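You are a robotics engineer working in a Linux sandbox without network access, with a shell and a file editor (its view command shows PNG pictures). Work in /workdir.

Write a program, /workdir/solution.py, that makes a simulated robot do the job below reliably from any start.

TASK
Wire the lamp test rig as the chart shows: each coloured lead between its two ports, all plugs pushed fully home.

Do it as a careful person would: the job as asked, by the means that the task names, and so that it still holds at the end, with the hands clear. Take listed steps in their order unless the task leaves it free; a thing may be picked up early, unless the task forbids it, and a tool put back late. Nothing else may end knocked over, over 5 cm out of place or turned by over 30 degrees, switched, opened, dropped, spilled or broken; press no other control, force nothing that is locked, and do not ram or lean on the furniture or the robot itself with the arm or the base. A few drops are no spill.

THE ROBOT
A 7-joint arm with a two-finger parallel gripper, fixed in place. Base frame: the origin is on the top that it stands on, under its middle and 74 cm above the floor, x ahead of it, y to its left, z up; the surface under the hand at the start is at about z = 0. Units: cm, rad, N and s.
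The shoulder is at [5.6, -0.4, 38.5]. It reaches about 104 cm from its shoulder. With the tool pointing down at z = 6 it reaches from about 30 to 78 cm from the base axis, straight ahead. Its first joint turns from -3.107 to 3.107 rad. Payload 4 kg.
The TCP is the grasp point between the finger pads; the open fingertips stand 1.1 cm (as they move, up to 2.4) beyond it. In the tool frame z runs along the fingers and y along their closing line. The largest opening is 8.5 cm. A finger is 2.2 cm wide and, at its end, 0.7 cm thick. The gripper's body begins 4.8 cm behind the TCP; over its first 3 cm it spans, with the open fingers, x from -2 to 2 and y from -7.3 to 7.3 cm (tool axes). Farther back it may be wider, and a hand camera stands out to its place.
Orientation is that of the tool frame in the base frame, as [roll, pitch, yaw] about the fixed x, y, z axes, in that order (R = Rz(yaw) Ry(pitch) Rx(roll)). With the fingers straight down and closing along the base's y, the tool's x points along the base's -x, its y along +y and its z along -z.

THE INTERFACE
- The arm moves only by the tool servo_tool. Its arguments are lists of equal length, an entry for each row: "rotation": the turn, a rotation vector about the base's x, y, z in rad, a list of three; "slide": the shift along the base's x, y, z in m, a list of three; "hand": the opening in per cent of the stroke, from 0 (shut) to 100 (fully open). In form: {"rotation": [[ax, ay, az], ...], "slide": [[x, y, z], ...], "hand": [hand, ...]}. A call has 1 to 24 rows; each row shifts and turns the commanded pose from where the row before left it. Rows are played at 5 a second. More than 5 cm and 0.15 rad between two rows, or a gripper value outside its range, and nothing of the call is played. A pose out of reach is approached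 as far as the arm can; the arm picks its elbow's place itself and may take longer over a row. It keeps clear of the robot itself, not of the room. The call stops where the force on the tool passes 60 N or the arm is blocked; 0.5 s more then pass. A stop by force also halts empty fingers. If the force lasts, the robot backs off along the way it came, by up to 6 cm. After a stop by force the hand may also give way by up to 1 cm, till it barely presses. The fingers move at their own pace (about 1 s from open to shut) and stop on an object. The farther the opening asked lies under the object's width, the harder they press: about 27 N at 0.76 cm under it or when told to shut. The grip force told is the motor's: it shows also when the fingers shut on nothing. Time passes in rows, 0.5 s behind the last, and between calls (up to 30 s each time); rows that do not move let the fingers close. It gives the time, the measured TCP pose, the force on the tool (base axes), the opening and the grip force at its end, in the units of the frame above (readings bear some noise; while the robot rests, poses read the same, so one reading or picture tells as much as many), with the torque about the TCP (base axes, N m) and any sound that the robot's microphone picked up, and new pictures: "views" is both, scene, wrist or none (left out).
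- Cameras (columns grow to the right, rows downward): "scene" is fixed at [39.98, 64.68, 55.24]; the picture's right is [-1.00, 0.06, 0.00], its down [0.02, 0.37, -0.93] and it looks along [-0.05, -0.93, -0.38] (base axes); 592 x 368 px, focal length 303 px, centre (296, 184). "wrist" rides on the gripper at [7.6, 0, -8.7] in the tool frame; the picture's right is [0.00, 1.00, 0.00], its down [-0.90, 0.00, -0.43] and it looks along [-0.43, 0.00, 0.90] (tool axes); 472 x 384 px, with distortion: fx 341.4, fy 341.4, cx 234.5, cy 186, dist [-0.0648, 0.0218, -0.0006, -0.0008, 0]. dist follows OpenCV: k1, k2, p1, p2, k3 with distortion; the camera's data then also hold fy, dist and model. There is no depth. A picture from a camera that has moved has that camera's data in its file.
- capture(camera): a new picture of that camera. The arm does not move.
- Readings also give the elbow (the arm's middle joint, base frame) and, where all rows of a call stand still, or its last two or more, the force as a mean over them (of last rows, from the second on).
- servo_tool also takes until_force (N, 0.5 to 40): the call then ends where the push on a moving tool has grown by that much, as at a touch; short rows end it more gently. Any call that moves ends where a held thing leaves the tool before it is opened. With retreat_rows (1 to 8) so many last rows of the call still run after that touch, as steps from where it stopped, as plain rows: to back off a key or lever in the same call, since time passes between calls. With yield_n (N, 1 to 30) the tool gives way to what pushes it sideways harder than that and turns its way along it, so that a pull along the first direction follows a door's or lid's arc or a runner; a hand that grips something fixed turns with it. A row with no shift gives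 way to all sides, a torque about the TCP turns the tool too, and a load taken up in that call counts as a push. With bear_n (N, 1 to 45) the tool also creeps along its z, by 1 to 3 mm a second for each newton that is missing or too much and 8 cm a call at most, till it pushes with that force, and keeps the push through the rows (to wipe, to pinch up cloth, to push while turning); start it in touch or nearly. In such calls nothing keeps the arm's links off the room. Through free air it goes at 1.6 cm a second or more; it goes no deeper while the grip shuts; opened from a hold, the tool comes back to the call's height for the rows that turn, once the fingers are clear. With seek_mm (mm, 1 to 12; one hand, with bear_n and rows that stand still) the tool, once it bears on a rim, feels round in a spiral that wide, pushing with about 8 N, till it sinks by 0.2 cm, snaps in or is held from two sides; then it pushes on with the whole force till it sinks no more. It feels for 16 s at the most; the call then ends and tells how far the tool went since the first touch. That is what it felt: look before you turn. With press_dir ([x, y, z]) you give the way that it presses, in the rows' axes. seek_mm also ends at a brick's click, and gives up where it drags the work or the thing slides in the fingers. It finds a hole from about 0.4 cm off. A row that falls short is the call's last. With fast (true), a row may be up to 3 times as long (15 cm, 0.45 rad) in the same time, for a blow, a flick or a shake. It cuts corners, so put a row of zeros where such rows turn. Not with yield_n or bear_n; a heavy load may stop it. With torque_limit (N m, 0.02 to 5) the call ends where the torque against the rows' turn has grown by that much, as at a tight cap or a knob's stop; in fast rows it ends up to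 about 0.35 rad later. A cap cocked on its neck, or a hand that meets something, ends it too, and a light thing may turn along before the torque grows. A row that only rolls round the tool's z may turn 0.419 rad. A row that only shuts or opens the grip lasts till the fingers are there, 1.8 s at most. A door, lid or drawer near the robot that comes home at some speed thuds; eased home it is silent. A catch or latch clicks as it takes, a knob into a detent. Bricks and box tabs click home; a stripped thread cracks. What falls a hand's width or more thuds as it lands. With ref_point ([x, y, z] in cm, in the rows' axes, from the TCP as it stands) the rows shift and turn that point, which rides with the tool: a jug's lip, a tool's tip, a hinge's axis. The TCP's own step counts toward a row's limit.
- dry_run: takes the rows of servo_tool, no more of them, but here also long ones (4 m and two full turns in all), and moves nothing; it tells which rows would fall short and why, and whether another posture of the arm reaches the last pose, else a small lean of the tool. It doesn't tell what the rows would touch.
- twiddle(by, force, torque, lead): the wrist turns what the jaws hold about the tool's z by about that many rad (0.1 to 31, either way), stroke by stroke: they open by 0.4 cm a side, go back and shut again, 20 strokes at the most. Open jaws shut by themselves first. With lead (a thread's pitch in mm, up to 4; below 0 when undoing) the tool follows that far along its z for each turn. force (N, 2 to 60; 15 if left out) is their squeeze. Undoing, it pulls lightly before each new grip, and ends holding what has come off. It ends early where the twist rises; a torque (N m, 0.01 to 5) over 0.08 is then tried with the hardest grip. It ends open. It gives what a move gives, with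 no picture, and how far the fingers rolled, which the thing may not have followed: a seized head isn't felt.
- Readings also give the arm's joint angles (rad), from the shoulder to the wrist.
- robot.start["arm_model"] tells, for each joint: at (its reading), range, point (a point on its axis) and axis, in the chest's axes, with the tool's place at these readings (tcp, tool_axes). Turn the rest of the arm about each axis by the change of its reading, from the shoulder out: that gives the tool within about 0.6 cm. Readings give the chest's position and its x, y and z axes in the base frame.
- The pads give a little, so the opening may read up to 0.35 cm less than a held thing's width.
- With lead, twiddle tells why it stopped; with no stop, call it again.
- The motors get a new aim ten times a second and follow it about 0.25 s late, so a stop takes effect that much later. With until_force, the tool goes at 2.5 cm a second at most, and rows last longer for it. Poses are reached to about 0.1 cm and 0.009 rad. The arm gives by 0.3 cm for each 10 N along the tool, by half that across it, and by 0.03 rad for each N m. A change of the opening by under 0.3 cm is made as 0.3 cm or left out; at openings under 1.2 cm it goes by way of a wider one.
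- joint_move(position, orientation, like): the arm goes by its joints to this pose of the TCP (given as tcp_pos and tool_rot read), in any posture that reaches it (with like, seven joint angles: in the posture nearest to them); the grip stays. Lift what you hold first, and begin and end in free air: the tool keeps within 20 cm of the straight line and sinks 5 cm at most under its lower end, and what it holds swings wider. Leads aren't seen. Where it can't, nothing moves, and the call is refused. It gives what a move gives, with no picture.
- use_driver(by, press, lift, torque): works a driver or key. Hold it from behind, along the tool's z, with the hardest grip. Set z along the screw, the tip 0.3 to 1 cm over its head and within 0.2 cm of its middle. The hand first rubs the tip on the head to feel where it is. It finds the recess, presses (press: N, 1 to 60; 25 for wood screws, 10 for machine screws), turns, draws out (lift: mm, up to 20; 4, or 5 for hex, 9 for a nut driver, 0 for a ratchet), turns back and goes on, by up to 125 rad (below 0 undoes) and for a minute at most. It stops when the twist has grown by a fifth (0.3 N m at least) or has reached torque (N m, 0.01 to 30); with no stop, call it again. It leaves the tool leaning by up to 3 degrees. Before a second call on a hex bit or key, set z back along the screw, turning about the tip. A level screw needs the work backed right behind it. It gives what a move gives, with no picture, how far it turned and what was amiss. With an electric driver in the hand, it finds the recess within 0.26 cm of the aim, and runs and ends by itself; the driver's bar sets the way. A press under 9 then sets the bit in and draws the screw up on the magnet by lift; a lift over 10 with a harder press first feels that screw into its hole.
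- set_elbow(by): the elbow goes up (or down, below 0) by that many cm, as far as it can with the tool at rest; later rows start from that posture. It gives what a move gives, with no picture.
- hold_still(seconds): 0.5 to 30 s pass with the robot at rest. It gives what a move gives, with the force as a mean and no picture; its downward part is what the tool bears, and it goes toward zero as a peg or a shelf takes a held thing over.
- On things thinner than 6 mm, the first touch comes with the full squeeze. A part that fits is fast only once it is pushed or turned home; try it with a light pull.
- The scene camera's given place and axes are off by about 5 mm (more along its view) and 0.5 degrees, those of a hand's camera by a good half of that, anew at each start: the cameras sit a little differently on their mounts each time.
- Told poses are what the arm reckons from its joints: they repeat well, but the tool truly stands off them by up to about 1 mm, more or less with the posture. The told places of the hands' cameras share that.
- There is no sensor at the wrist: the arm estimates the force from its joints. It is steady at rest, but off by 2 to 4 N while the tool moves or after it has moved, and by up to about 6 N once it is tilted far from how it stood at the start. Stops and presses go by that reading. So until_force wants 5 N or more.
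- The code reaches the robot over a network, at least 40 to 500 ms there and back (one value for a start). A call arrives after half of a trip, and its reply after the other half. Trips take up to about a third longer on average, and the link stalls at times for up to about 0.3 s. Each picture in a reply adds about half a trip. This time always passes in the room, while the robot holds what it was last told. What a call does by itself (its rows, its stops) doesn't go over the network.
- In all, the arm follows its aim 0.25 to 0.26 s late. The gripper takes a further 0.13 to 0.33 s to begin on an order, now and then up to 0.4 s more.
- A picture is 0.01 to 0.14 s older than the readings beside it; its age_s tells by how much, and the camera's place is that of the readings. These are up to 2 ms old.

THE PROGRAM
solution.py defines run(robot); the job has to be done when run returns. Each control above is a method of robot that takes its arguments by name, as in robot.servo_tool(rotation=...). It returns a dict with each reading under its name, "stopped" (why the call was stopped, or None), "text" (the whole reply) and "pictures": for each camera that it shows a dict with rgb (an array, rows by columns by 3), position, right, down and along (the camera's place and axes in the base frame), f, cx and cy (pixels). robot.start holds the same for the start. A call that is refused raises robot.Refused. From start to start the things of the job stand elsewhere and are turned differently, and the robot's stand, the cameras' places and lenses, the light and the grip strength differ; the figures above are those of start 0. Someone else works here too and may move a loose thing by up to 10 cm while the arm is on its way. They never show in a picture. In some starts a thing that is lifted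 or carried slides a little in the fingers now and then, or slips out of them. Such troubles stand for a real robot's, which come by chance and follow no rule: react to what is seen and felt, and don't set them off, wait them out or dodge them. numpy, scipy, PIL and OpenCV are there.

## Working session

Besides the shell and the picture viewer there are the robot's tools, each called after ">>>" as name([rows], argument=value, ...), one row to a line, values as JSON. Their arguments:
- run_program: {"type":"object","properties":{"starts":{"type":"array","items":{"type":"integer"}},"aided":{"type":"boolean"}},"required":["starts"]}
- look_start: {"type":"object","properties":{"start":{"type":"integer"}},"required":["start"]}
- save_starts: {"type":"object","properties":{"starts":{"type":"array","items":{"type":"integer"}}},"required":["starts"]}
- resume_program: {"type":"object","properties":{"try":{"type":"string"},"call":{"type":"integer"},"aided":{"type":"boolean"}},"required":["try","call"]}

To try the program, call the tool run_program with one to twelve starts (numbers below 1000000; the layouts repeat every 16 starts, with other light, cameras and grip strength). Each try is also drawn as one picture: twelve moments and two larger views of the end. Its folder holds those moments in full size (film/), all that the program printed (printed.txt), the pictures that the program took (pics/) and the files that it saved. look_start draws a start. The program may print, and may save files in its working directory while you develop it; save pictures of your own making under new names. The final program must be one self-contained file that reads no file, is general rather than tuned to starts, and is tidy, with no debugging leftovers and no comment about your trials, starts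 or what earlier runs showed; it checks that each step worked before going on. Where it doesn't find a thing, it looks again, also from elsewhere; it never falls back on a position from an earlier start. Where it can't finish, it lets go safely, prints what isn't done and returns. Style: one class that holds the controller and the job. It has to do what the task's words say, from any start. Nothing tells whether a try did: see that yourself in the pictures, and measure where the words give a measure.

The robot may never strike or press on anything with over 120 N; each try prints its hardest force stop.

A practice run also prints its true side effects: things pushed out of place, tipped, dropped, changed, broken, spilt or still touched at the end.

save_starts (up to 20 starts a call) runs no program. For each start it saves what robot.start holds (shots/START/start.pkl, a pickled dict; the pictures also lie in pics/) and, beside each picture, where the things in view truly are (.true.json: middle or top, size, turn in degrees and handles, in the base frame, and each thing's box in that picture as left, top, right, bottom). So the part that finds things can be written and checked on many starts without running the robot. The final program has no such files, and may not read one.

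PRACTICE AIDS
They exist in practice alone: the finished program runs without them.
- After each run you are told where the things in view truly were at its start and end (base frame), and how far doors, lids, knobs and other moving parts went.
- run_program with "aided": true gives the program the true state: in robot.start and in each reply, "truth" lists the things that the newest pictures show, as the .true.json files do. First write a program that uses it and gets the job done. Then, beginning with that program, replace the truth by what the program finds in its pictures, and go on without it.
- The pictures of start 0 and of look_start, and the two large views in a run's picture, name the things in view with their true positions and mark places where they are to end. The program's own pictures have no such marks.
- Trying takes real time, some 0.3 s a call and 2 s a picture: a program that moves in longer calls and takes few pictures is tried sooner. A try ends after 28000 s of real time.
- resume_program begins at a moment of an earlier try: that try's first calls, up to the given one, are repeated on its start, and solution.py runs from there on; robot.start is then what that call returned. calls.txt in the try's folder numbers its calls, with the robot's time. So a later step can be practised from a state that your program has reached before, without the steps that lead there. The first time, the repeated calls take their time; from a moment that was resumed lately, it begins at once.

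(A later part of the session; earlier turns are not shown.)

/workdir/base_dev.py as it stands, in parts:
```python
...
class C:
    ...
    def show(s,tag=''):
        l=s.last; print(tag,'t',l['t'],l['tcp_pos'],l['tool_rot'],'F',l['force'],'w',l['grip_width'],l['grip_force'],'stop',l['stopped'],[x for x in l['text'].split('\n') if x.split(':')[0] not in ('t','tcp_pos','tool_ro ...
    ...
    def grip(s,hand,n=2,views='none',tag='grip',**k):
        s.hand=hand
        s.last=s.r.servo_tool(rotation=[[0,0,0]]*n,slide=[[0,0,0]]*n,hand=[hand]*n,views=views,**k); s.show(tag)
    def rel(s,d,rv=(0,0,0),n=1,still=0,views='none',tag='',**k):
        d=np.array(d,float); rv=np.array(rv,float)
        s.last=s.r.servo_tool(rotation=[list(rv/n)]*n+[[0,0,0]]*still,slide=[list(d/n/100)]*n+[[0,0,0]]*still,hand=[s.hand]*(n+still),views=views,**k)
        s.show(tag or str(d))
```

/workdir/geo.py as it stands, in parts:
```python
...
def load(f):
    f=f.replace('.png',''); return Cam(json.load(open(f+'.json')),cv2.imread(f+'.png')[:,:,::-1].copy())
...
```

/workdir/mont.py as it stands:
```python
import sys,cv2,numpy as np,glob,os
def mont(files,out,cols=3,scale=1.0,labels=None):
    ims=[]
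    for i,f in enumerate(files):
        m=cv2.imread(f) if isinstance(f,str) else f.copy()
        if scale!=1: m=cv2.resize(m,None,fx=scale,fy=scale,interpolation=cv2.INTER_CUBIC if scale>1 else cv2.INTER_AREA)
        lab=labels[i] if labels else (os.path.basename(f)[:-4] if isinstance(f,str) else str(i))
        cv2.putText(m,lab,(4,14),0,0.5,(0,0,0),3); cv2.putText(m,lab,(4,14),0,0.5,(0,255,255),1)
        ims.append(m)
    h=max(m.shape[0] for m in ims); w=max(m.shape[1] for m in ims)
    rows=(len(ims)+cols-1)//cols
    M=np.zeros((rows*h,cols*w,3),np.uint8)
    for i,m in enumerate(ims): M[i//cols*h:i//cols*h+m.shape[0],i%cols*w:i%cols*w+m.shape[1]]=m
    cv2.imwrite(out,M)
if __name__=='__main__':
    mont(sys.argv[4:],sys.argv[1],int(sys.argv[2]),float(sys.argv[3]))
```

View /workdir/v/a.png

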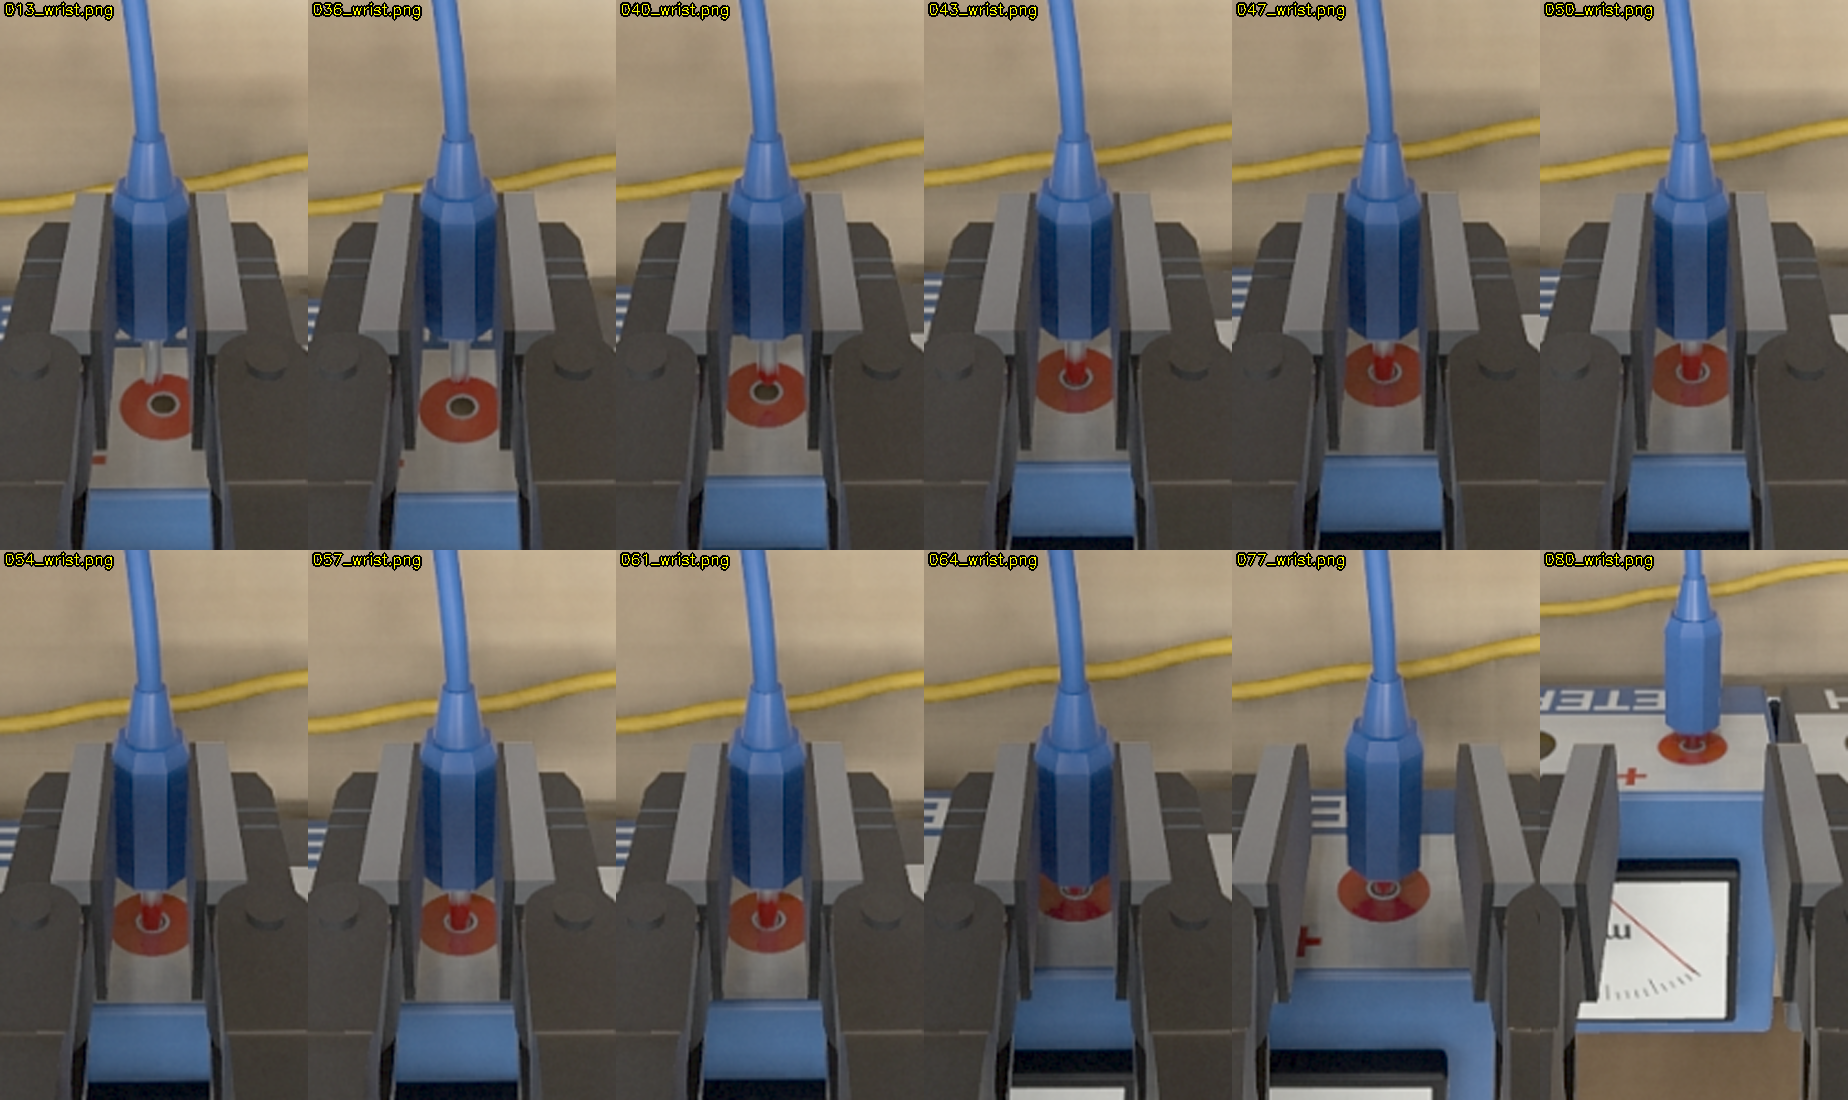

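```bash
cd /workdir; head -22 runs/005_start0/calls.txt | tail -14; sed -n 26,32p runs/005_start0/calls.txt; cat base_dev.py > solution.py; cat >> solution.py <<'EOF'
def run(robot):
    c=C(robot); c.hand=0
    c.show()
    c.rel([-0.7,0,0],n=2,views='wrist')
    c.rel([0,0,0],n=10,views='wrist',bear_n=20,press_dir=[-1,0,0])
    c.rel([0,0,0],n=3)
    c.rel([0,0,0],n=10,views='wrist',bear_n=30,press_dir=[-1,0,0])
    c.rel([0,0,0],n=10,views='wrist',bear_n=40,press_dir=[-1,0,0])
    c.rel([0,0,0],n=10,views='wrist',bear_n=2,press_dir=[-1,0,0])
    c.grip(30,views='wrist')
    c.rel([0,0,5],n=3,views='both')
EOF
```

```text
9 24.4 s servo_tool
10 25.5 s servo_tool
11 27.2 s servo_tool
12 28.2 s servo_tool
13 29.2 s servo_tool
14 30.1 s servo_tool
15 31.1 s servo_tool
16 32.0 s servo_tool
17 33.0 s servo_tool
18 34.0 s servo_tool
19 34.9 s servo_tool
20 35.9 s servo_tool
21 36.8 s servo_tool
22 37.8 s servo_tool
26 41.6 s servo_tool
27 42.5 s servo_tool
28 43.5 s servo_tool
29 44.5 s servo_tool
30 45.5 s servo_tool
31 46.5 s servo_tool
32 47.5 s servo_tool
```

>>> resume_program(try="005_start0", call=29, aided=true)

```text
start 0: the program ran to its end; ended at 63 s after 8 calls; force stops 0; side effects: none; picture: runs/006_start0/film.png
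truly, at the start (base frame, cm): red test lead middle [59.0, -14.2, 0.3]; red banana plug middle [59.0, -32.4, 0.7], turned 12.0 degrees; red banana plug middle [59.0, 3.9, 0.7], turned 6.0 degrees; yellow test lead middle [51.0, -17.0, 0.3]; yellow banana plug middle [50.5, 1.1, 0.7], turned -32.0 degrees; green test lead middle [66.1, -13.1, 0.3]; green banana plug middle [66.5, -31.2, 0.7], turned -21.0 degrees; green banana plug middle [65.8, 5.0, 0.7], turned -51.0 degrees; blue test lead middle [55.5, -16.8, 0.3]; blue banana plug middle [55.6, -34.9, 0.7], turned -168.0 degrees; blue banana plug middle [55.4, 1.3, 0.7], turned -170.0 degrees; black test lead middle [64.1, -19.9, 0.3]; black banana plug middle [63.9, -38.0, 0.7], turned -23.0 degrees; black banana plug middle [64.2, -1.7, 0.7], turned -52.0 degrees; wiring chart middle [24.9, -17.9, 15.4], turned 95.0 degrees; address label middle [40.5, -52.5, 7.5], turned 90.0 degrees
truly, at the end (base frame, cm): red test lead middle [59.0, -14.2, 0.3]; red banana plug middle [59.0, -32.4, 0.7], turned -19.0 degrees; red banana plug middle [59.0, 3.9, 0.7], turned -2.0 degrees; yellow test lead middle [51.0, -17.0, 0.3]; yellow banana plug middle [51.5, -35.2, 0.7], turned -169.0 degrees; yellow banana plug middle [50.5, 1.1, 0.7], turned -32.0 degrees; green test lead middle [66.1, -13.1, 0.3]; green banana plug middle [65.8, 5.0, 0.7], turned -51.0 degrees; blue test lead middle [59.4, -10.6, 1.4]; blue banana plug middle [50.4, -18.2, 4.1], turned 136.0 degrees; blue banana plug middle [54.3, 4.3, 0.7], turned 27.0 degrees; black test lead middle [64.1, -19.9, 0.3]; black banana plug middle [64.2, -1.7, 0.7], turned -25.0 degrees; wiring chart middle [24.9, -17.9, 15.4], turned 95.0 degrees; copper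 wire reel middle [63.0, -45.4, 1.6], turned 90.0 degrees; address label middle [40.5, -52.5, 7.5], turned 90.0 degrees
 t 44.5 [52.22, -18.08, 6.19] [3.14, -0.005, -0.004] F [-0.2, 1.4, 0.6] w 1.27 26.8 stop None ['mean force: [-0.17, 1.37, 0.64]']
[-0.7  0.   0. ] t 45.8 [51.51, -18.19, 6.22] [3.14, -0.005, -0.005] F [-0.9, 1.1, -0.6] w 1.27 26.9 stop None []
[0. 0. 0.] t 48.6 [51.23, -18.13, 6.31] [3.135, -0.045, 0.002] F [19.8, 0.4, -9.3] w 1.27 27.1 stop None ['mean force: [16.33, 0.33, -8.02]']
[0. 0. 0.] t 50.1 [51.23, -18.13, 6.3] [3.135, -0.045, 0.002] F [19.8, 0.5, -9.3] w 1.27 27.1 stop None ['mean force: [19.82, 0.44, -9.25]']
[0. 0. 0.] t 52.9 [50.18, -18.11, 6.62] [3.131, -0.056, 0.002] F [27.1, 0.1, -8.3] w 1.27 26.9 stop None ['mean force: [25.2, 0.17, -8.1]']
[0. 0. 0.] t 55.8 [49.55, -18.12, 6.65] [3.129, -0.061, 0.005] F [39.0, 6.4, -7.3] w 1.27 26.8 stop None ['mean force: [35.56, 4.52, -6.85]']
[0. 0. 0.] t 58.7 [49.61, -18.14, 6.58] [3.14, -0.009, -0.003] F [1.9, 1.2, 5.4] w 1.27 26.6 stop None ['mean force: [8.73, 1.73, 3.4]']
grip t 60.8 [49.61, -18.15, 6.57] [3.14, -0.004, -0.004] F [0.1, 1.0, 0.2] w 2.6 0.0 stop None ['mean force: [0.48, 1.07, 0.37]']
[0. 0. 5.] t 62.2 [49.31, -18.2, 11.21] [3.14, -0.005, -0.004] F [-0.7, 1.1, 0.2] w 2.6 0.0 stop None []
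```

```bash
cd /workdir; cat > crop.py <<'EOF'
import cv2,numpy as np,glob,sys
from mont import mont
g=lambda m:(255*(m/255.)**0.6).astype(np.uint8)
fs=sorted(glob.glob(f'runs/{sys.argv[1]}*/pics/*wrist.png'))
a=int(sys.argv[2]) if len(sys.argv)>2 else 0
b=int(sys.argv[3]) if len(sys.argv)>3 else len(fs)
fs=fs[a:b]
ims=[g(cv2.imread(f)[164:364,172:292]) for f in fs]
mont(ims,'v/a.png',8,2,[f[-13:-4] for f in fs])
EOF
python3 crop.py 006
```

```text
(no output)
```

View /workdir/v/a.png

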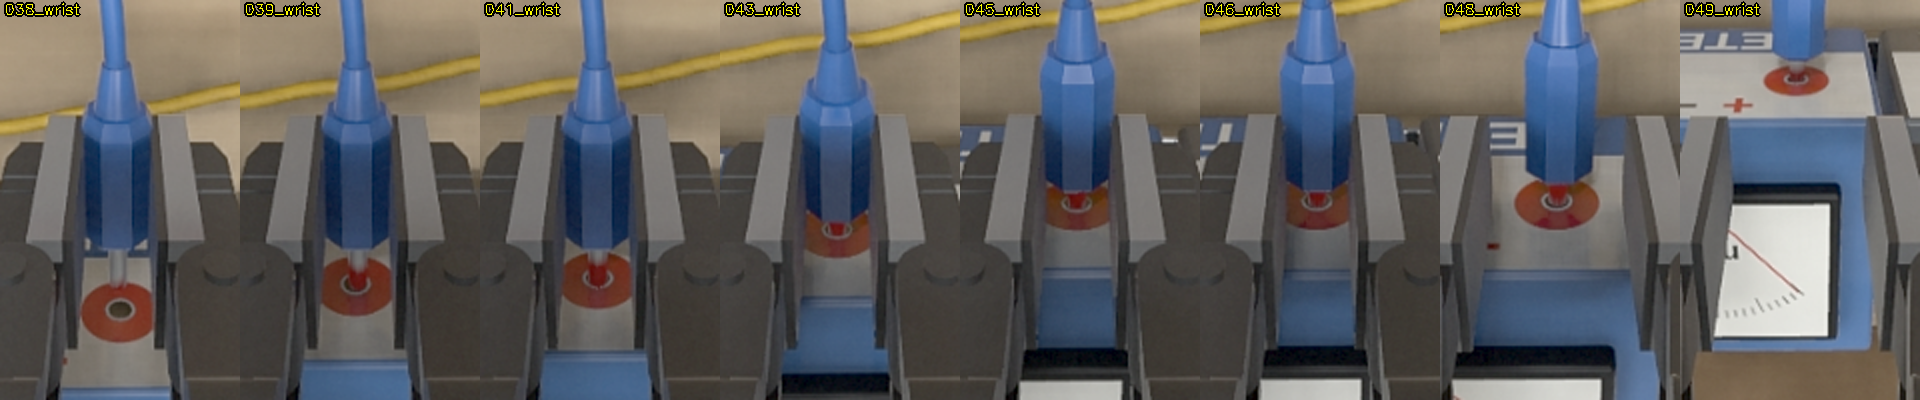

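```bash
cd /workdir; cat base_dev.py > solution.py; cat >> solution.py <<'EOF'
def run(robot):
    c=C(robot); c.hand=0
    c.show()
    c.rel([-0.4,0,0],n=2)
    c.rel([0,0,-0.3])
    for k in range(7):
        c.rel([-0.65,0,0],n=4,still=1,tag=f'z{-0.3+k*0.075:.3f}')
        c.rel([-0.3,0,0],n=2,still=1,tag='   more')
        c.rel([0.95,0,0.075],n=2,tag='      back')
EOF
```

```text
(no output)
```

>>> resume_program(try="005_start0", call=29)

```text
start 0: the program ran to its end; ended at 77 s after 23 calls; force stops 0; side effects: blue test plug a is still touched; picture: runs/007_start0/film.png
truly, at the start (base frame, cm): red test lead middle [59.0, -14.2, 0.3]; red banana plug middle [59.0, -32.4, 0.7], turned 12.0 degrees; red banana plug middle [59.0, 3.9, 0.7], turned 6.0 degrees; yellow test lead middle [51.0, -17.0, 0.3]; yellow banana plug middle [50.5, 1.1, 0.7], turned -32.0 degrees; green test lead middle [66.1, -13.1, 0.3]; green banana plug middle [66.5, -31.2, 0.7], turned -21.0 degrees; green banana plug middle [65.8, 5.0, 0.7], turned -51.0 degrees; blue test lead middle [55.5, -16.8, 0.3]; blue banana plug middle [55.6, -34.9, 0.7], turned -168.0 degrees; blue banana plug middle [55.4, 1.3, 0.7], turned -170.0 degrees; black test lead middle [64.1, -19.9, 0.3]; black banana plug middle [63.9, -38.0, 0.7], turned -23.0 degrees; black banana plug middle [64.2, -1.7, 0.7], turned -52.0 degrees; wiring chart middle [24.9, -17.9, 15.4], turned 95.0 degrees; address label middle [40.5, -52.5, 7.5], turned 90.0 degrees
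truly, at the end (base frame, cm): red test lead middle [59.0, -14.2, 0.3]; red banana plug middle [59.0, 3.9, 0.7], turned -5.0 degrees; yellow test lead middle [51.0, -17.0, 0.3]; yellow banana plug middle [50.5, 1.1, 0.7], turned -32.0 degrees; green test lead middle [66.1, -13.1, 0.3]; green banana plug middle [65.8, 5.0, 0.7], turned -51.0 degrees; blue test lead middle [60.0, -10.3, 1.6]; blue banana plug middle [51.5, -18.1, 4.6], turned -82.0 degrees; blue banana plug middle [54.2, 4.4, 0.7], turned 28.0 degrees; black test lead middle [64.1, -19.9, 0.3]; black banana plug middle [64.2, -1.7, 0.7], turned -52.0 degrees; wiring chart middle [24.9, -17.9, 15.4], turned 95.0 degrees; copper wire reel middle [63.0, -45.4, 1.6], turned 90.0 degrees; address label middle [40.5, -52.5, 7.5], turned 90.0 degrees; label feeder middle [37.9, -52.5, 3.8], turned 90.0 degrees
 1.4, 0.6] w 1.27 26.8 stop None ['mean force: [-0.17, 1.37, 0.64]']
[-0.4  0.   0. ] t 45.8 [51.76, -18.09, 6.26] [3.14, -0.005, -0.004] F [-1.0, 0.9, -0.3] w 1.27 27.0 stop None []
[ 0.   0.  -0.3] t 46.7 [51.8, -18.11, 5.9] [3.14, -0.005, -0.004] F [-0.6, -0.5, -0.3] w 1.27 27.0 stop None []
z-0.300 t 48.5 [51.2, -18.15, 6.05] [3.14, -0.005, -0.005] F [1.8, 1.2, 1.8] w 1.27 27.3 stop None []
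   more t 49.8 [51.07, -18.13, 6.09] [3.14, -0.007, -0.003] F [3.6, 0.7, 2.6] w 1.27 26.8 stop None []
      back t 51.0 [51.75, -18.12, 5.99] [3.139, -0.004, -0.004] F [-0.4, -0.3, 0.0] w 1.27 26.5 stop None []
z-0.225 t 52.8 [51.19, -18.14, 6.08] [3.139, -0.005, -0.004] F [-0.2, 0.2, 0.8] w 1.27 26.4 stop None []
   more t 54.1 [51.03, -18.14, 6.07] [3.14, -0.009, -0.004] F [2.7, 0.7, 2.7] w 1.27 27.0 stop None []
      back t 55.3 [51.82, -18.16, 6.04] [3.14, -0.004, -0.003] F [-1.5, 0.8, -0.9] w 1.27 26.7 stop None []
z-0.150 t 57.0 [51.2, -18.14, 6.09] [3.14, -0.005, -0.003] F [-0.3, 0.4, -0.6] w 1.27 26.6 stop None []
   more t 58.4 [51.07, -18.14, 6.11] [3.14, -0.011, -0.004] F [2.5, 0.7, -0.3] w 1.27 27.1 stop None []
      back t 59.6 [51.8, -18.18, 6.14] [3.14, -0.004, -0.004] F [-1.3, 1.3, -0.5] w 1.27 27.3 stop None []
z-0.075 t 61.3 [51.23, -18.11, 6.14] [3.14, -0.007, -0.004] F [0.4, 1.4, -2.1] w 1.27 26.4 stop None []
   more t 62.7 [51.15, -18.13, 6.12] [3.14, -0.012, -0.004] F [2.7, 1.0, -3.7] w 1.27 27.0 stop None []
      back t 63.8 [51.88, -18.19, 6.2] [3.14, -0.004, -0.004] F [-0.5, -0.3, -0.9] w 1.27 27.2 stop None []
z0.000 t 65.6 [51.32, -18.11, 6.19] [3.14, -0.007, -0.004] F [1.2, 0.7, -2.1] w 1.27 26.6 stop None []
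   more t 67.0 [51.3, -18.11, 6.22] [3.138, -0.016, -0.003] F [5.0, 0.8, -3.4] w 1.27 27.3 stop None []
      back t 68.1 [51.84, -18.17, 6.29] [3.14, -0.004, -0.004] F [-0.1, 0.3, 0.8] w 1.27 26.4 stop None []
z0.075 t 69.9 [51.39, -18.1, 6.34] [3.14, -0.01, -0.003] F [3.8, -0.3, -1.2] w 1.27 27.0 stop None []
   more t 71.2 [51.38, -18.1, 6.36] [3.14, -0.02, -0.004] F [7.5, 1.0, -2.9] w 1.27 27.1 stop None []
      back t 72.4 [51.88, -18.15, 6.41] [3.14, -0.003, -0.003] F [-0.2, 0.3, -0.6] w 1.27 26.9 stop None []
z0.150 t 74.1 [51.38, -18.1, 6.42] [3.139, -0.009, -0.003] F [3.4, -1.1, -0.9] w 1.27 26.7 stop None []
   more t 75.5 [51.41, -18.1, 6.48] [3.138, -0.016, -0.003] F [6.5, -0.2, -2.4] w 1.27 26.7 stop None []
      back t 76.6 [51.92, -18.13, 6.47] [3.14, -0.003, -0.003] F [-1.0, 0.2, -0.3] w 1.27 26.8 stop None []
```

```bash
cd /workdir; cat base_dev.py > solution.py; cat >> solution.py <<'EOF'
import pickle
def run(robot):
    c=C(robot); c.hand=0
    log=[]
    cum=np.zeros(3)
    def rec(d,**k):
        nonlocal cum
        cum=cum+d
        c.rel(d,still=3,**k); log.append((cum.copy(),{k:v for k,v in c.last.items() if k not in('pictures',)}))
    print([k for k in robot.start])
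    rec(np.array([0,0.6,0.]))
    rec(np.array([-0.6,0,0.]))
    for i in range(5): rec(np.array([-0.3,0,0.]))
    rec(np.array([2.1,0,0.]))
    rec(np.array([-0.6,-0.63,-0.11]))
    for i in range(9): rec(np.array([-0.3,0,0.]),views='wrist')
    pickle.dump(log,open('log.pkl','wb'))
EOF
```

```text
(no output)
```

>>> resume_program(try="005_start0", call=29)

```text
start 0: the program ran to its end; ended at 74 s after 18 calls; force stops 0; side effects: blue test plug a is still touched; picture: runs/008_start0/film.png
truly, at the start (base frame, cm): red test lead middle [59.0, -14.2, 0.3]; red banana plug middle [59.0, -32.4, 0.7], turned 12.0 degrees; red banana plug middle [59.0, 3.9, 0.7], turned 6.0 degrees; yellow test lead middle [51.0, -17.0, 0.3]; yellow banana plug middle [50.5, 1.1, 0.7], turned -32.0 degrees; green test lead middle [66.1, -13.1, 0.3]; green banana plug middle [66.5, -31.2, 0.7], turned -21.0 degrees; green banana plug middle [65.8, 5.0, 0.7], turned -51.0 degrees; blue test lead middle [55.5, -16.8, 0.3]; blue banana plug middle [55.6, -34.9, 0.7], turned -168.0 degrees; blue banana plug middle [55.4, 1.3, 0.7], turned -170.0 degrees; black test lead middle [64.1, -19.9, 0.3]; black banana plug middle [63.9, -38.0, 0.7], turned -23.0 degrees; black banana plug middle [64.2, -1.7, 0.7], turned -52.0 degrees; wiring chart middle [24.9, -17.9, 15.4], turned 95.0 degrees; address label middle [40.5, -52.5, 7.5], turned 90.0 degrees
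truly, at the end (base frame, cm): red test lead middle [59.0, -14.2, 0.3]; red banana plug middle [59.0, 3.9, 0.7], turned -4.0 degrees; yellow test lead middle [51.0, -17.0, 0.3]; yellow banana plug middle [50.5, 1.1, 0.7], turned -32.0 degrees; green test lead middle [66.1, -13.1, 0.3]; green banana plug middle [65.8, 5.0, 0.7], turned -51.0 degrees; blue test lead middle [59.2, -10.4, 1.5]; blue banana plug middle [50.0, -18.1, 4.3], turned -21.0 degrees; blue banana plug middle [54.2, 4.4, 0.7], turned 28.0 degrees; black test lead middle [64.1, -19.9, 0.3]; black banana plug middle [64.2, -1.7, 0.7], turned -52.0 degrees; wiring chart middle [24.9, -17.9, 15.4], turned 95.0 degrees; copper wire reel middle [63.0, -45.4, 1.6], turned 90.0 degrees; address label middle [40.5, -52.5, 7.5], turned 90.0 degrees; label feeder middle [37.9, -52.5, 3.8], turned 90.0 degrees; resistor box middle [62.8, -55.4, 1.5], turned 93.0 degrees
]']
[-0.6  0.   0. ] t 47.7 [51.59, -17.5, 6.22] [3.14, -0.005, -0.004] F [-0.7, 1.4, -0.9] w 1.27 26.7 stop None ['mean force: [-0.8, 1.41, -0.96]']
[-0.3  0.   0. ] t 49.3 [51.39, -17.57, 6.24] [3.14, -0.009, -0.004] F [2.4, 0.4, -0.2] w 1.27 26.8 stop None ['mean force: [2.12, 0.39, -0.28]']
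[-0.3  0.   0. ] t 50.8 [51.36, -17.56, 6.29] [3.138, -0.016, -0.003] F [5.6, 0.1, -1.8] w 1.27 26.7 stop None ['mean force: [5.62, 0.05, -1.87]']
[-0.3  0.   0. ] t 52.4 [51.36, -17.56, 6.38] [3.137, -0.024, -0.002] F [9.6, -0.3, -3.2] w 1.27 26.8 stop None ['mean force: [9.6, -0.25, -3.34]']
[-0.3  0.   0. ] t 53.9 [51.34, -17.55, 6.41] [3.137, -0.031, -0.002] F [13.4, -0.8, -4.6] w 1.27 27.1 stop None ['mean force: [13.46, -0.83, -4.62]']
[-0.3  0.   0. ] t 55.5 [51.31, -17.54, 6.45] [3.136, -0.038, 0.0] F [17.8, 0.1, -4.7] w 1.27 27.2 stop None ['mean force: [17.65, 0.14, -4.78]']
[2.1 0.  0. ] t 57.0 [52.19, -17.49, 6.2] [3.14, -0.005, -0.003] F [-1.0, 0.4, -0.3] w 1.27 26.9 stop None ['mean force: [-0.93, 0.37, -0.23]']
[-0.6  -0.63 -0.11] t 58.6 [51.58, -18.18, 6.12] [3.14, -0.005, -0.003] F [-0.2, 0.8, 0.1] w 1.27 27.3 stop None ['mean force: [-0.17, 0.74, 0.33]']
[-0.3  0.   0. ] t 60.1 [51.3, -18.14, 6.08] [3.14, -0.005, -0.003] F [-1.0, 0.8, -0.5] w 1.27 27.1 stop None ['mean force: [-0.91, 0.81, -0.47]']
[-0.3  0.   0. ] t 61.8 [51.05, -18.15, 6.1] [3.14, -0.007, -0.004] F [2.1, 0.5, -1.4] w 1.27 26.6 stop None ['mean force: [1.58, 0.56, -1.55]']
[-0.3  0.   0. ] t 63.5 [50.92, -18.14, 6.13] [3.138, -0.012, -0.003] F [4.6, 1.0, -2.4] w 1.27 26.9 stop None ['mean force: [4.66, 1.04, -2.36]']
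[-0.3  0.   0. ] t 65.2 [50.57, -18.15, 6.1] [-3.142, -0.011, -0.004] F [4.6, 2.4, -1.0] w 1.27 27.1 stop None ['mean force: [4.45, 2.42, -1.11]']
[-0.3  0.   0. ] t 66.9 [50.47, -18.14, 6.12] [3.14, -0.017, -0.002] F [7.5, 3.1, -2.4] w 1.27 26.8 stop None ['mean force: [7.48, 3.1, -2.35]']
[-0.3  0.   0. ] t 68.6 [50.4, -18.14, 6.14] [3.138, -0.023, -0.002] F [10.4, 2.3, -3.6] w 1.27 26.7 stop None ['mean force: [10.33, 2.34, -3.52]']
[-0.3  0.   0. ] t 70.3 [50.35, -18.13, 6.15] [3.138, -0.028, 0.0] F [14.3, 1.6, -5.5] w 1.27 26.7 stop None ['mean force: [14.23, 1.6, -5.51]']
[-0.3  0.   0. ] t 72.0 [50.33, -18.11, 6.16] [3.136, -0.035, 0.002] F [18.2, 1.0, -7.3] w 1.27 26.9 stop None ['mean force: [18.29, 1.06, -7.37]']
[-0.3  0.   0. ] t 73.8 [50.31, -18.1, 6.17] [3.134, -0.042, 0.004] F [23.1, 0.7, -9.6] w 1.27 26.6 stop None ['mean force: [22.86, 0.69, -9.53]']
```

```bash
cd /workdir; cat > kin.py <<'EOF'
import numpy as np
from scipy.spatial.transform import Rotation as Rot
class Arm:
    def __init__(s,start):
        m=start['arm_model']; s.q0=np.array(m['at']); s.pt=np.array(m['point'],float); s.ax=np.array(m['axis'],float); s.ax/=np.linalg.norm(s.ax,axis=1,keepdims=True)
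        s.tcp=np.array(m['tcp'],float); s.R0=np.array(m['tool_axes']).T; s.c=np.array(start['chest position']); s.range=np.array(m['range'])
    def fk(s,q):
        R=np.eye(3); t=np.zeros(3); P=[];A=[]
        for i in range(7):
            P.append(R@s.pt[i]+t); A.append(R@s.ax[i])
            Ri=Rot.from_rotvec(s.ax[i]*(q[i]-s.q0[i])).as_matrix()
            t=t+R@(s.pt[i]-Ri@s.pt[i]); R=R@Ri
        return R@s.tcp+t+s.c,R@s.R0,np.array(P)+s.c,np.array(A)
    def jac(s,q,at=None):
        p,R,P,A=s.fk(q); at=p if at is None else at
        return np.vstack([np.cross(A,at-P).T/100,A.T])
EOF
python3 -c "
import pickle,numpy as np
from kin import *
from scipy.optimize import least_squares
np.set_printoptions(precision=3,suppress=True,linewidth=150)
arm=Arm(pickle.load(open('shots/0/start.pkl','rb')))
log=pickle.load(open('runs/008_start0/log.pkl','rb'))
for cum,l in log: print(cum,l['tcp_pos'],l['force'],l['torque'],l['joint angles'],arm.fk(l['joint angles'])[0]-l['tcp_pos'])
c0=np.array([52.2,-18.12,6.2]); R0=Rot.from_euler('xyz',[3.14,-0.005,-0.004])
def res(k,show=False):
    out=[]
    for cum,l in log:
        J=arm.jac(l['joint angles']); w=np.r_[l['force'],l['torque']]-k[7:13]
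        d=J@np.diag(k[:7]*1e-3)@J.T@w
        obs=np.r_[np.array(l['tcp_pos'])-c0-cum,(Rot.from_euler('xyz',l['tool_rot'])*R0.inv()).as_rotvec()*30]
        d=np.r_[d[:3]*100,d[3:]*30]
        if show: print(obs,d-obs)
        out.append(d-obs)
    return np.r_[np.concatenate(out),k[7:13]*0.05]
f=lambda x:np.r_[x[0],x[0],x[0],x[0],x[1],x[1],x[1],x[2:]]
r=least_squares(lambda x:res(f(x)),np.r_[1,2,np.zeros(6)]); print(r.x,r.cost); res(f(r.x),True)
r=least_squares(res,f(r.x)); print(r.x,r.cost)
"; python3 crop.py 008
```

```text
[0.  0.6 0. ] [52.16, -17.52, 6.26] [-1.0, 0.2, -0.5] [-0.09, -0.29, -0.21] [-0.326, 0.909, 0.061, 1.7, -0.096, 0.531, 0.443] [-0.032  0.098  0.025]
[-0.6  0.6  0. ] [51.59, -17.5, 6.22] [-0.7, 1.4, -0.9] [-0.1, -0.02, -0.08] [-0.332, 0.904, 0.059, 1.719, -0.094, 0.517, 0.447] [-0.036  0.022  0.009]
[-0.9  0.6  0. ] [51.39, -17.57, 6.24] [2.4, 0.4, -0.2] [-0.01, -0.07, -0.19] [-0.337, 0.901, 0.058, 1.73, -0.094, 0.506, 0.45] [-0.108 -0.038 -0.036]
[-1.2  0.6  0. ] [51.36, -17.56, 6.29] [5.6, 0.1, -1.8] [-0.07, -0.17, -0.16] [-0.339, 0.897, 0.054, 1.738, -0.096, 0.494, 0.454] [-0.008  0.055 -0.014]
[-1.5  0.6  0. ] [51.36, -17.56, 6.38] [9.6, -0.3, -3.2] [-0.11, -0.45, -0.18] [-0.342, 0.892, 0.051, 1.749, -0.096, 0.48, 0.456] [-0.065  0.059 -0.027]
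[-1.8  0.6  0. ] [51.34, -17.55, 6.41] [13.4, -0.8, -4.6] [0.0, -0.39, -0.22] [-0.346, 0.888, 0.047, 1.758, -0.096, 0.466, 0.459] [-0.023  0.029  0.006]
[-2.1  0.6  0. ] [51.31, -17.54, 6.45] [17.8, 0.1, -4.7] [0.0, -0.43, -0.21] [-0.349, 0.885, 0.044, 1.766, -0.098, 0.456, 0.463] [-0.047  0.062 -0.005]
[0.  0.6 0. ] [52.19, -17.49, 6.2] [-1.0, 0.4, -0.3] [-0.35, -0.14, -0.06] [-0.326, 0.911, 0.059, 1.698, -0.094, 0.529, 0.44] [0.065 0.1   0.018]
[-0.6  -0.03 -0.11] [51.58, -18.18, 6.12] [-0.2, 0.8, 0.1] [-0.12, 0.05, -0.08] [-0.346, 0.909, 0.058, 1.71, -0.091, 0.52, 0.456] [-0.024 -0.016  0.005]
[-0.9  -0.03 -0.11] [51.3, -18.14, 6.08] [-1.0, 0.8, -0.5] [-0.1, -0.12, -0.2] [-0.349, 0.906, 0.056, 1.721, -0.091, 0.511, 0.457] [-0.017 -0.013  0.019]
[-1.2  -0.03 -0.11] [51.05, -18.15, 6.1] [2.1, 0.5, -1.4] [-0.1, -0.12, -0.1] [-0.351, 0.902, 0.054, 1.731, -0.091, 0.503, 0.459] [0.035 0.068 0.039]
[-1.5  -0.03 -0.11] [50.92, -18.14, 6.13] [4.6, 1.0, -2.4] [-0.13, -0.2, -0.12] [-0.354, 0.899, 0.051, 1.742, -0.091, 0.49, 0.463] [ 0.022  0.1   -0.013]
[-1.8  -0.03 -0.11] [50.57, -18.15, 6.1] [4.6, 2.4, -1.0] [-0.23, -0.09, -0.16] [-0.36, 0.897, 0.051, 1.751, -0.091, 0.487, 0.466] [-0.083 -0.029 -0.023]
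[-2.1  -0.03 -0.11] [50.47, -18.14, 6.12] [7.5, 3.1, -2.4] [-0.35, -0.16, -0.11] [-0.363, 0.894, 0.047, 1.761, -0.091, 0.473, 0.469] [-0.027  0.022 -0.046]
[-2.4  -0.03 -0.11] [50.4, -18.14, 6.14] [10.4, 2.3, -3.6] [-0.28, -0.22, -0.12] [-0.365, 0.89, 0.044, 1.77, -0.091, 0.461, 0.473] [ 0.027  0.071 -0.004]
[-2.7  -0.03 -0.11] [50.35, -18.13, 6.15] [14.3, 1.6, -5.5] [-0.25, -0.36, -0.08] [-0.368, 0.887, 0.042, 1.778, -0.091, 0.45, 0.475] [0.02  0.017 0.016]
[-3.   -0.03 -0.11] [50.33, -18.11, 6.16] [18.2, 1.0, -7.3] [-0.21, -0.49, -0.07] [-0.372, 0.885, 0.038, 1.787, -0.091, 0.436, 0.478] [ 0.001  0.004 -0.022]
[-3.3  -0.03 -0.11] [50.31, -18.1, 6.17] [23.1, 0.7, -9.6] [-0.22, -0.52, -0.07] [-0.374, 0.881, 0.035, 1.796, -0.091, 0.424, 0.482] [0.003 0.044 0.037]
[ 0.86   3.399  1.083  0.709  1.185 -0.887  0.855 -0.458] 0.24269012218810398
[-0.04  0.    0.06  0.    0.    0.  ] [ 0.023  0.019 -0.092  0.018  0.004  0.005]
[-0.01  0.02  0.02  0.    0.    0.  ] [-0.046  0.085 -0.077  0.053  0.05   0.047]
[ 0.09 -0.05  0.04 -0.   -0.12 -0.  ] [ 0.085  0.071 -0.01  -0.012 -0.009  0.02 ]
[ 0.36  -0.04   0.09  -0.061 -0.33   0.029] [ 0.016  0.023 -0.021 -0.002  0.052  0.001]
[ 0.66  -0.04   0.18  -0.092 -0.57   0.059] [ 0.002 -0.037 -0.039 -0.044  0.078 -0.03 ]
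[ 0.94  -0.03   0.21  -0.092 -0.78   0.058] [-0.069 -0.086 -0.019 -0.092  0.135 -0.037]
[ 1.21  -0.02   0.25  -0.122 -0.99   0.117] [-0.052 -0.083  0.029 -0.106  0.146 -0.077]
[-0.01  0.03  0.   -0.   -0.    0.03] [-0.017 -0.012 -0.032  0.008  0.015  0.018]
[-0.02 -0.03  0.03 -0.   -0.    0.03] [ 0.01   0.091 -0.054  0.028  0.011  0.015]
[-0.    0.01 -0.01 -0.   -0.    0.03] [-0.051  0.052 -0.035  0.04   0.036 -0.015]
[ 0.05  0.    0.01 -0.   -0.06 -0.  ] [ 0.091  0.031 -0.01  -0.008 -0.042  0.041]
[ 0.22   0.01   0.04  -0.061 -0.21   0.029] [ 0.077  0.031 -0.01   0.03  -0.002  0.017]
[ 0.17   0.     0.01   0.035 -0.18   0.   ] [ 0.131  0.105  0.035 -0.04  -0.023  0.055]
[ 0.37   0.01   0.03  -0.001 -0.36   0.06 ] [ 0.107  0.109  0.044 -0.034  0.037  0.022]
[ 0.6    0.01   0.05  -0.062 -0.54   0.059] [ 0.056  0.05   0.067 -0.028  0.083  0.018]
[ 0.85   0.02   0.06  -0.061 -0.69   0.119] [ 0.051 -0.023  0.109 -0.098  0.052 -0.031]
[ 1.13   0.04   0.07  -0.121 -0.9    0.178] [ 0.014 -0.103  0.155 -0.106  0.085 -0.085]
[ 1.41   0.05   0.08  -0.18  -1.11   0.236] [ 0.015 -0.159  0.206 -0.117  0.094 -0.133]
[-1.219  0.472  3.295  0.461 -0.311  4.663  8.487  0.154 -0.134 -0.467  0.317 -0.062 -0.202] 0.12836936397162202
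```

View /workdir/v/a.png

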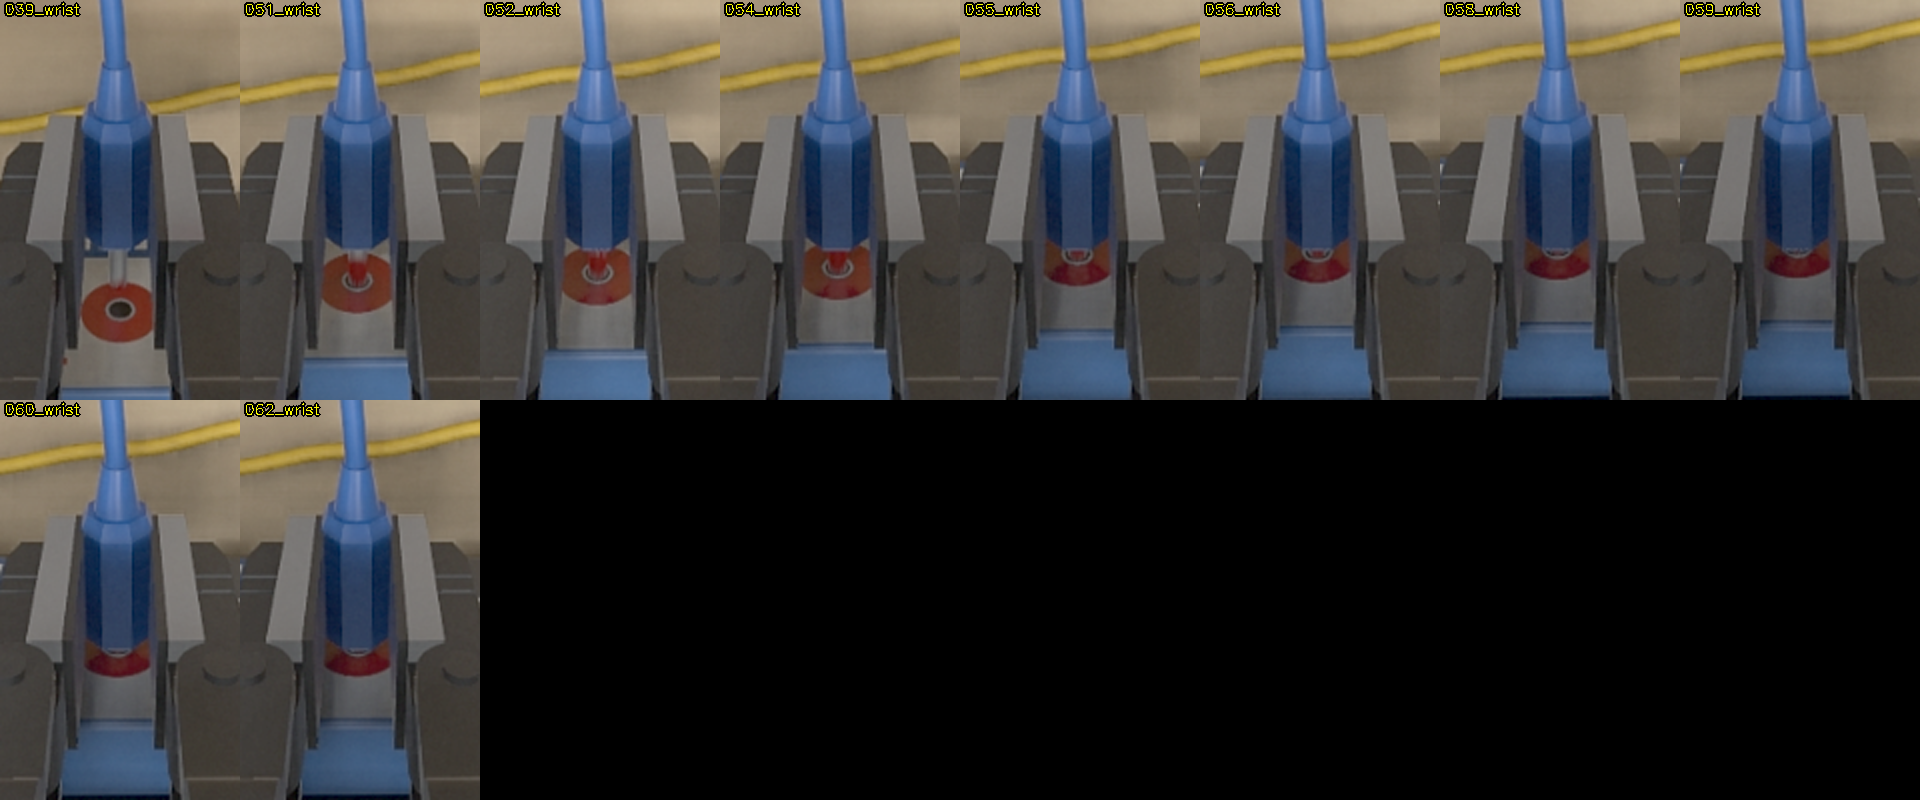

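```bash
cd /workdir; cat base_dev.py kin.py > solution.py; cat >> solution.py <<'EOF'
import pickle
def run(robot):
    c=C(robot); c.hand=0
    arm=Arm(pickle.load(open('/workdir/shots/0/start.pkl','rb')))
    cp=np.array([52.2,-18.12,6.2]); cR=Rot.from_euler('xyz',[3.14,-0.005,-0.004]); R0=cR
    K=np.diag([0.5,0.5,0.5,0.5,3.8,3.8,3.8])*1e-3
    def to(p,R,n=2,**k):
        nonlocal cp,cR
        c.rel(p-cp,(R*cR.inv()).as_rotvec(),n=n,still=2,**k); cp,cR=p,R
    to(np.array([51.6,-18.14,6.09]),R0)
    to(np.array([51.0,-18.14,6.09]),R0)
    for F in [4,6,6,8,8,10,10,12,14,17,20,22,10,0]:
        J=arm.jac(c.last['joint angles'],at=c.p+[-3,0,-1.87]); J0=arm.jac(c.last['joint angles'])
        d=J0@K@J.T@np.array([F,0,0,0,0,0.])
        to(np.array([c.p[0],-18.14,6.09])-d[:3]*100,Rot.from_rotvec(-d[3:])*R0,tag=f'F{F}',views='wrist' if F in(8,12,17,22,0) else 'none')
    c.grip(30,views='wrist')
    c.rel([0,0,5],n=3,views='both')
EOF
```

```text
(no output)
```

>>> resume_program(try="005_start0", call=29)

```text
start 0: the program ran to its end; ended at 74 s after 18 calls; force stops 0; side effects: none; picture: runs/009_start0/film.png
truly, at the start (base frame, cm): red test lead middle [59.0, -14.2, 0.3]; red banana plug middle [59.0, -32.4, 0.7], turned 12.0 degrees; red banana plug middle [59.0, 3.9, 0.7], turned 6.0 degrees; yellow test lead middle [51.0, -17.0, 0.3]; yellow banana plug middle [50.5, 1.1, 0.7], turned -32.0 degrees; green test lead middle [66.1, -13.1, 0.3]; green banana plug middle [66.5, -31.2, 0.7], turned -21.0 degrees; green banana plug middle [65.8, 5.0, 0.7], turned -51.0 degrees; blue test lead middle [55.5, -16.8, 0.3]; blue banana plug middle [55.6, -34.9, 0.7], turned -168.0 degrees; blue banana plug middle [55.4, 1.3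, 0.7], turned -170.0 degrees; black test lead middle [64.1, -19.9, 0.3]; black banana plug middle [63.9, -38.0, 0.7], turned -23.0 degrees; black banana plug middle [64.2, -1.7, 0.7], turned -52.0 degrees; wiring chart middle [24.9, -17.9, 15.4], turned 95.0 degrees; address label middle [40.5, -52.5, 7.5], turned 90.0 degrees
truly, at the end (base frame, cm): red test lead middle [59.0, -14.2, 0.3]; red banana plug middle [59.0, -32.4, 0.7], turned -15.0 degrees; red banana plug middle [59.0, 3.9, 0.7], turned 1.0 degrees; yellow test lead middle [51.0, -17.0, 0.3]; yellow banana plug middle [51.5, -35.2, 0.7], turned -169.0 degrees; yellow banana plug middle [50.5, 1.1, 0.7], turned -32.0 degrees; green test lead middle [66.1, -13.1, 0.3]; green banana plug middle [65.8, 5.0, 0.7], turned -51.0 degrees; blue test lead middle [59.0, -10.5, 1.4]; blue banana plug middle [49.5, -18.1, 4.2], turned -75.0 degrees; blue banana plug middle [54.3, 4.4, 0.7], turned 27.0 degrees; black test lead middle [64.1, -19.9, 0.3]; black banana plug middle [64.2, -1.7, 0.7], turned -52.0 degrees; wiring chart middle [24.9, -17.9, 15.4], turned 95.0 degrees; copper wire reel middle [63.0, -45.4, 1.6], turned 90.0 degrees; address label middle [40.5, -52.5, 7.5], turned 90.0 degrees
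[-0.6  -0.02 -0.11] t 46.2 [51.61, -18.13, 6.16] [3.14, -0.005, -0.004] F [-1.1, 1.0, -0.8] w 1.27 26.5 stop None ['mean force: [-1.05, 0.96, -0.72]']
[-0.6  0.   0. ] t 47.7 [51.06, -18.15, 6.09] [3.14, -0.009, -0.005] F [1.6, 1.9, -1.0] w 1.27 27.0 stop None ['mean force: [1.33, 1.96, -1.06]']
F4 t 49.2 [50.98, -18.13, 6.08] [3.14, -0.005, -0.003] F [2.7, 0.9, -1.6] w 1.27 27.0 stop None ['mean force: [2.7, 0.95, -1.56]']
F6 t 50.8 [50.89, -18.15, 6.1] [3.14, -0.009, -0.004] F [4.7, 0.5, -2.1] w 1.27 26.9 stop None ['mean force: [4.57, 0.46, -2.07]']
F6 t 52.4 [50.89, -18.15, 6.1] [3.14, -0.009, -0.004] F [4.6, 0.5, -2.1] w 1.27 26.8 stop None ['mean force: [4.6, 0.51, -2.12]']
F8 t 53.9 [50.58, -18.13, 6.06] [3.14, 0.004, -0.003] F [3.0, 0.0, -0.9] w 1.27 27.1 stop None ['mean force: [3.06, -0.02, -0.87]']
F8 t 55.6 [50.53, -18.11, 6.09] [3.138, -0.003, -0.002] F [6.4, -0.2, -3.1] w 1.27 26.6 stop None ['mean force: [6.4, -0.22, -2.99]']
F10 t 57.3 [50.49, -18.12, 6.08] [-3.138, -0.002, 0.0] F [8.0, 0.3, -2.0] w 1.27 26.2 stop None ['mean force: [7.99, 0.24, -2.02]']
F10 t 58.9 [50.45, -18.14, 6.08] [-3.138, -0.004, 0.0] F [9.2, 0.3, -2.3] w 1.27 26.6 stop None ['mean force: [9.27, 0.28, -2.27]']
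F12 t 60.4 [50.42, -18.13, 6.09] [-3.14, -0.007, 0.001] F [10.2, -1.3, -3.3] w 1.27 26.6 stop None ['mean force: [10.25, -1.31, -3.28]']
F14 t 62.1 [50.39, -18.13, 6.09] [3.142, -0.011, 0.002] F [11.6, -1.4, -4.1] w 1.27 27.0 stop None ['mean force: [11.6, -1.33, -4.2]']
F17 t 63.6 [50.32, -18.12, 6.11] [3.14, -0.005, 0.002] F [14.7, -0.4, -3.3] w 1.27 26.9 stop None ['mean force: [14.53, -0.49, -3.37]']
F20 t 65.3 [49.95, -18.14, 6.06] [-3.138, 0.005, 0.003] F [12.3, -0.6, -2.4] w 1.27 27.1 stop None ['mean force: [12.25, -0.75, -2.3]', 'heard: snap']
F22 t 66.9 [49.93, -18.13, 6.08] [-3.14, -0.005, 0.005] F [18.6, -0.8, -4.6] w 1.27 26.4 stop None ['mean force: [18.45, -0.72, -4.49]']
F10 t 68.6 [49.93, -18.14, 6.08] [3.14, -0.002, -0.002] F [10.0, -0.3, -1.7] w 1.27 26.7 stop None ['mean force: [9.94, -0.29, -1.67]']
F0 t 70.1 [49.93, -18.14, 6.08] [3.14, -0.003, 0.0] F [1.8, 1.2, -1.7] w 1.27 26.5 stop None ['mean force: [2.32, 1.19, -1.69]']
grip t 71.8 [49.93, -18.17, 6.17] [3.14, -0.003, 0.0] F [0.0, 0.4, 1.2] w 2.6 0.0 stop None ['mean force: [0.43, 0.71, 0.22]']
[0. 0. 5.] t 73.3 [49.91, -18.14, 11.19] [3.14, -0.005, 0.0] F [-0.3, 0.0, -0.3] w 2.6 0.1 stop None []
```

```bash
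cd /workdir; python3 crop.py 009
```

```text
(no output)
```

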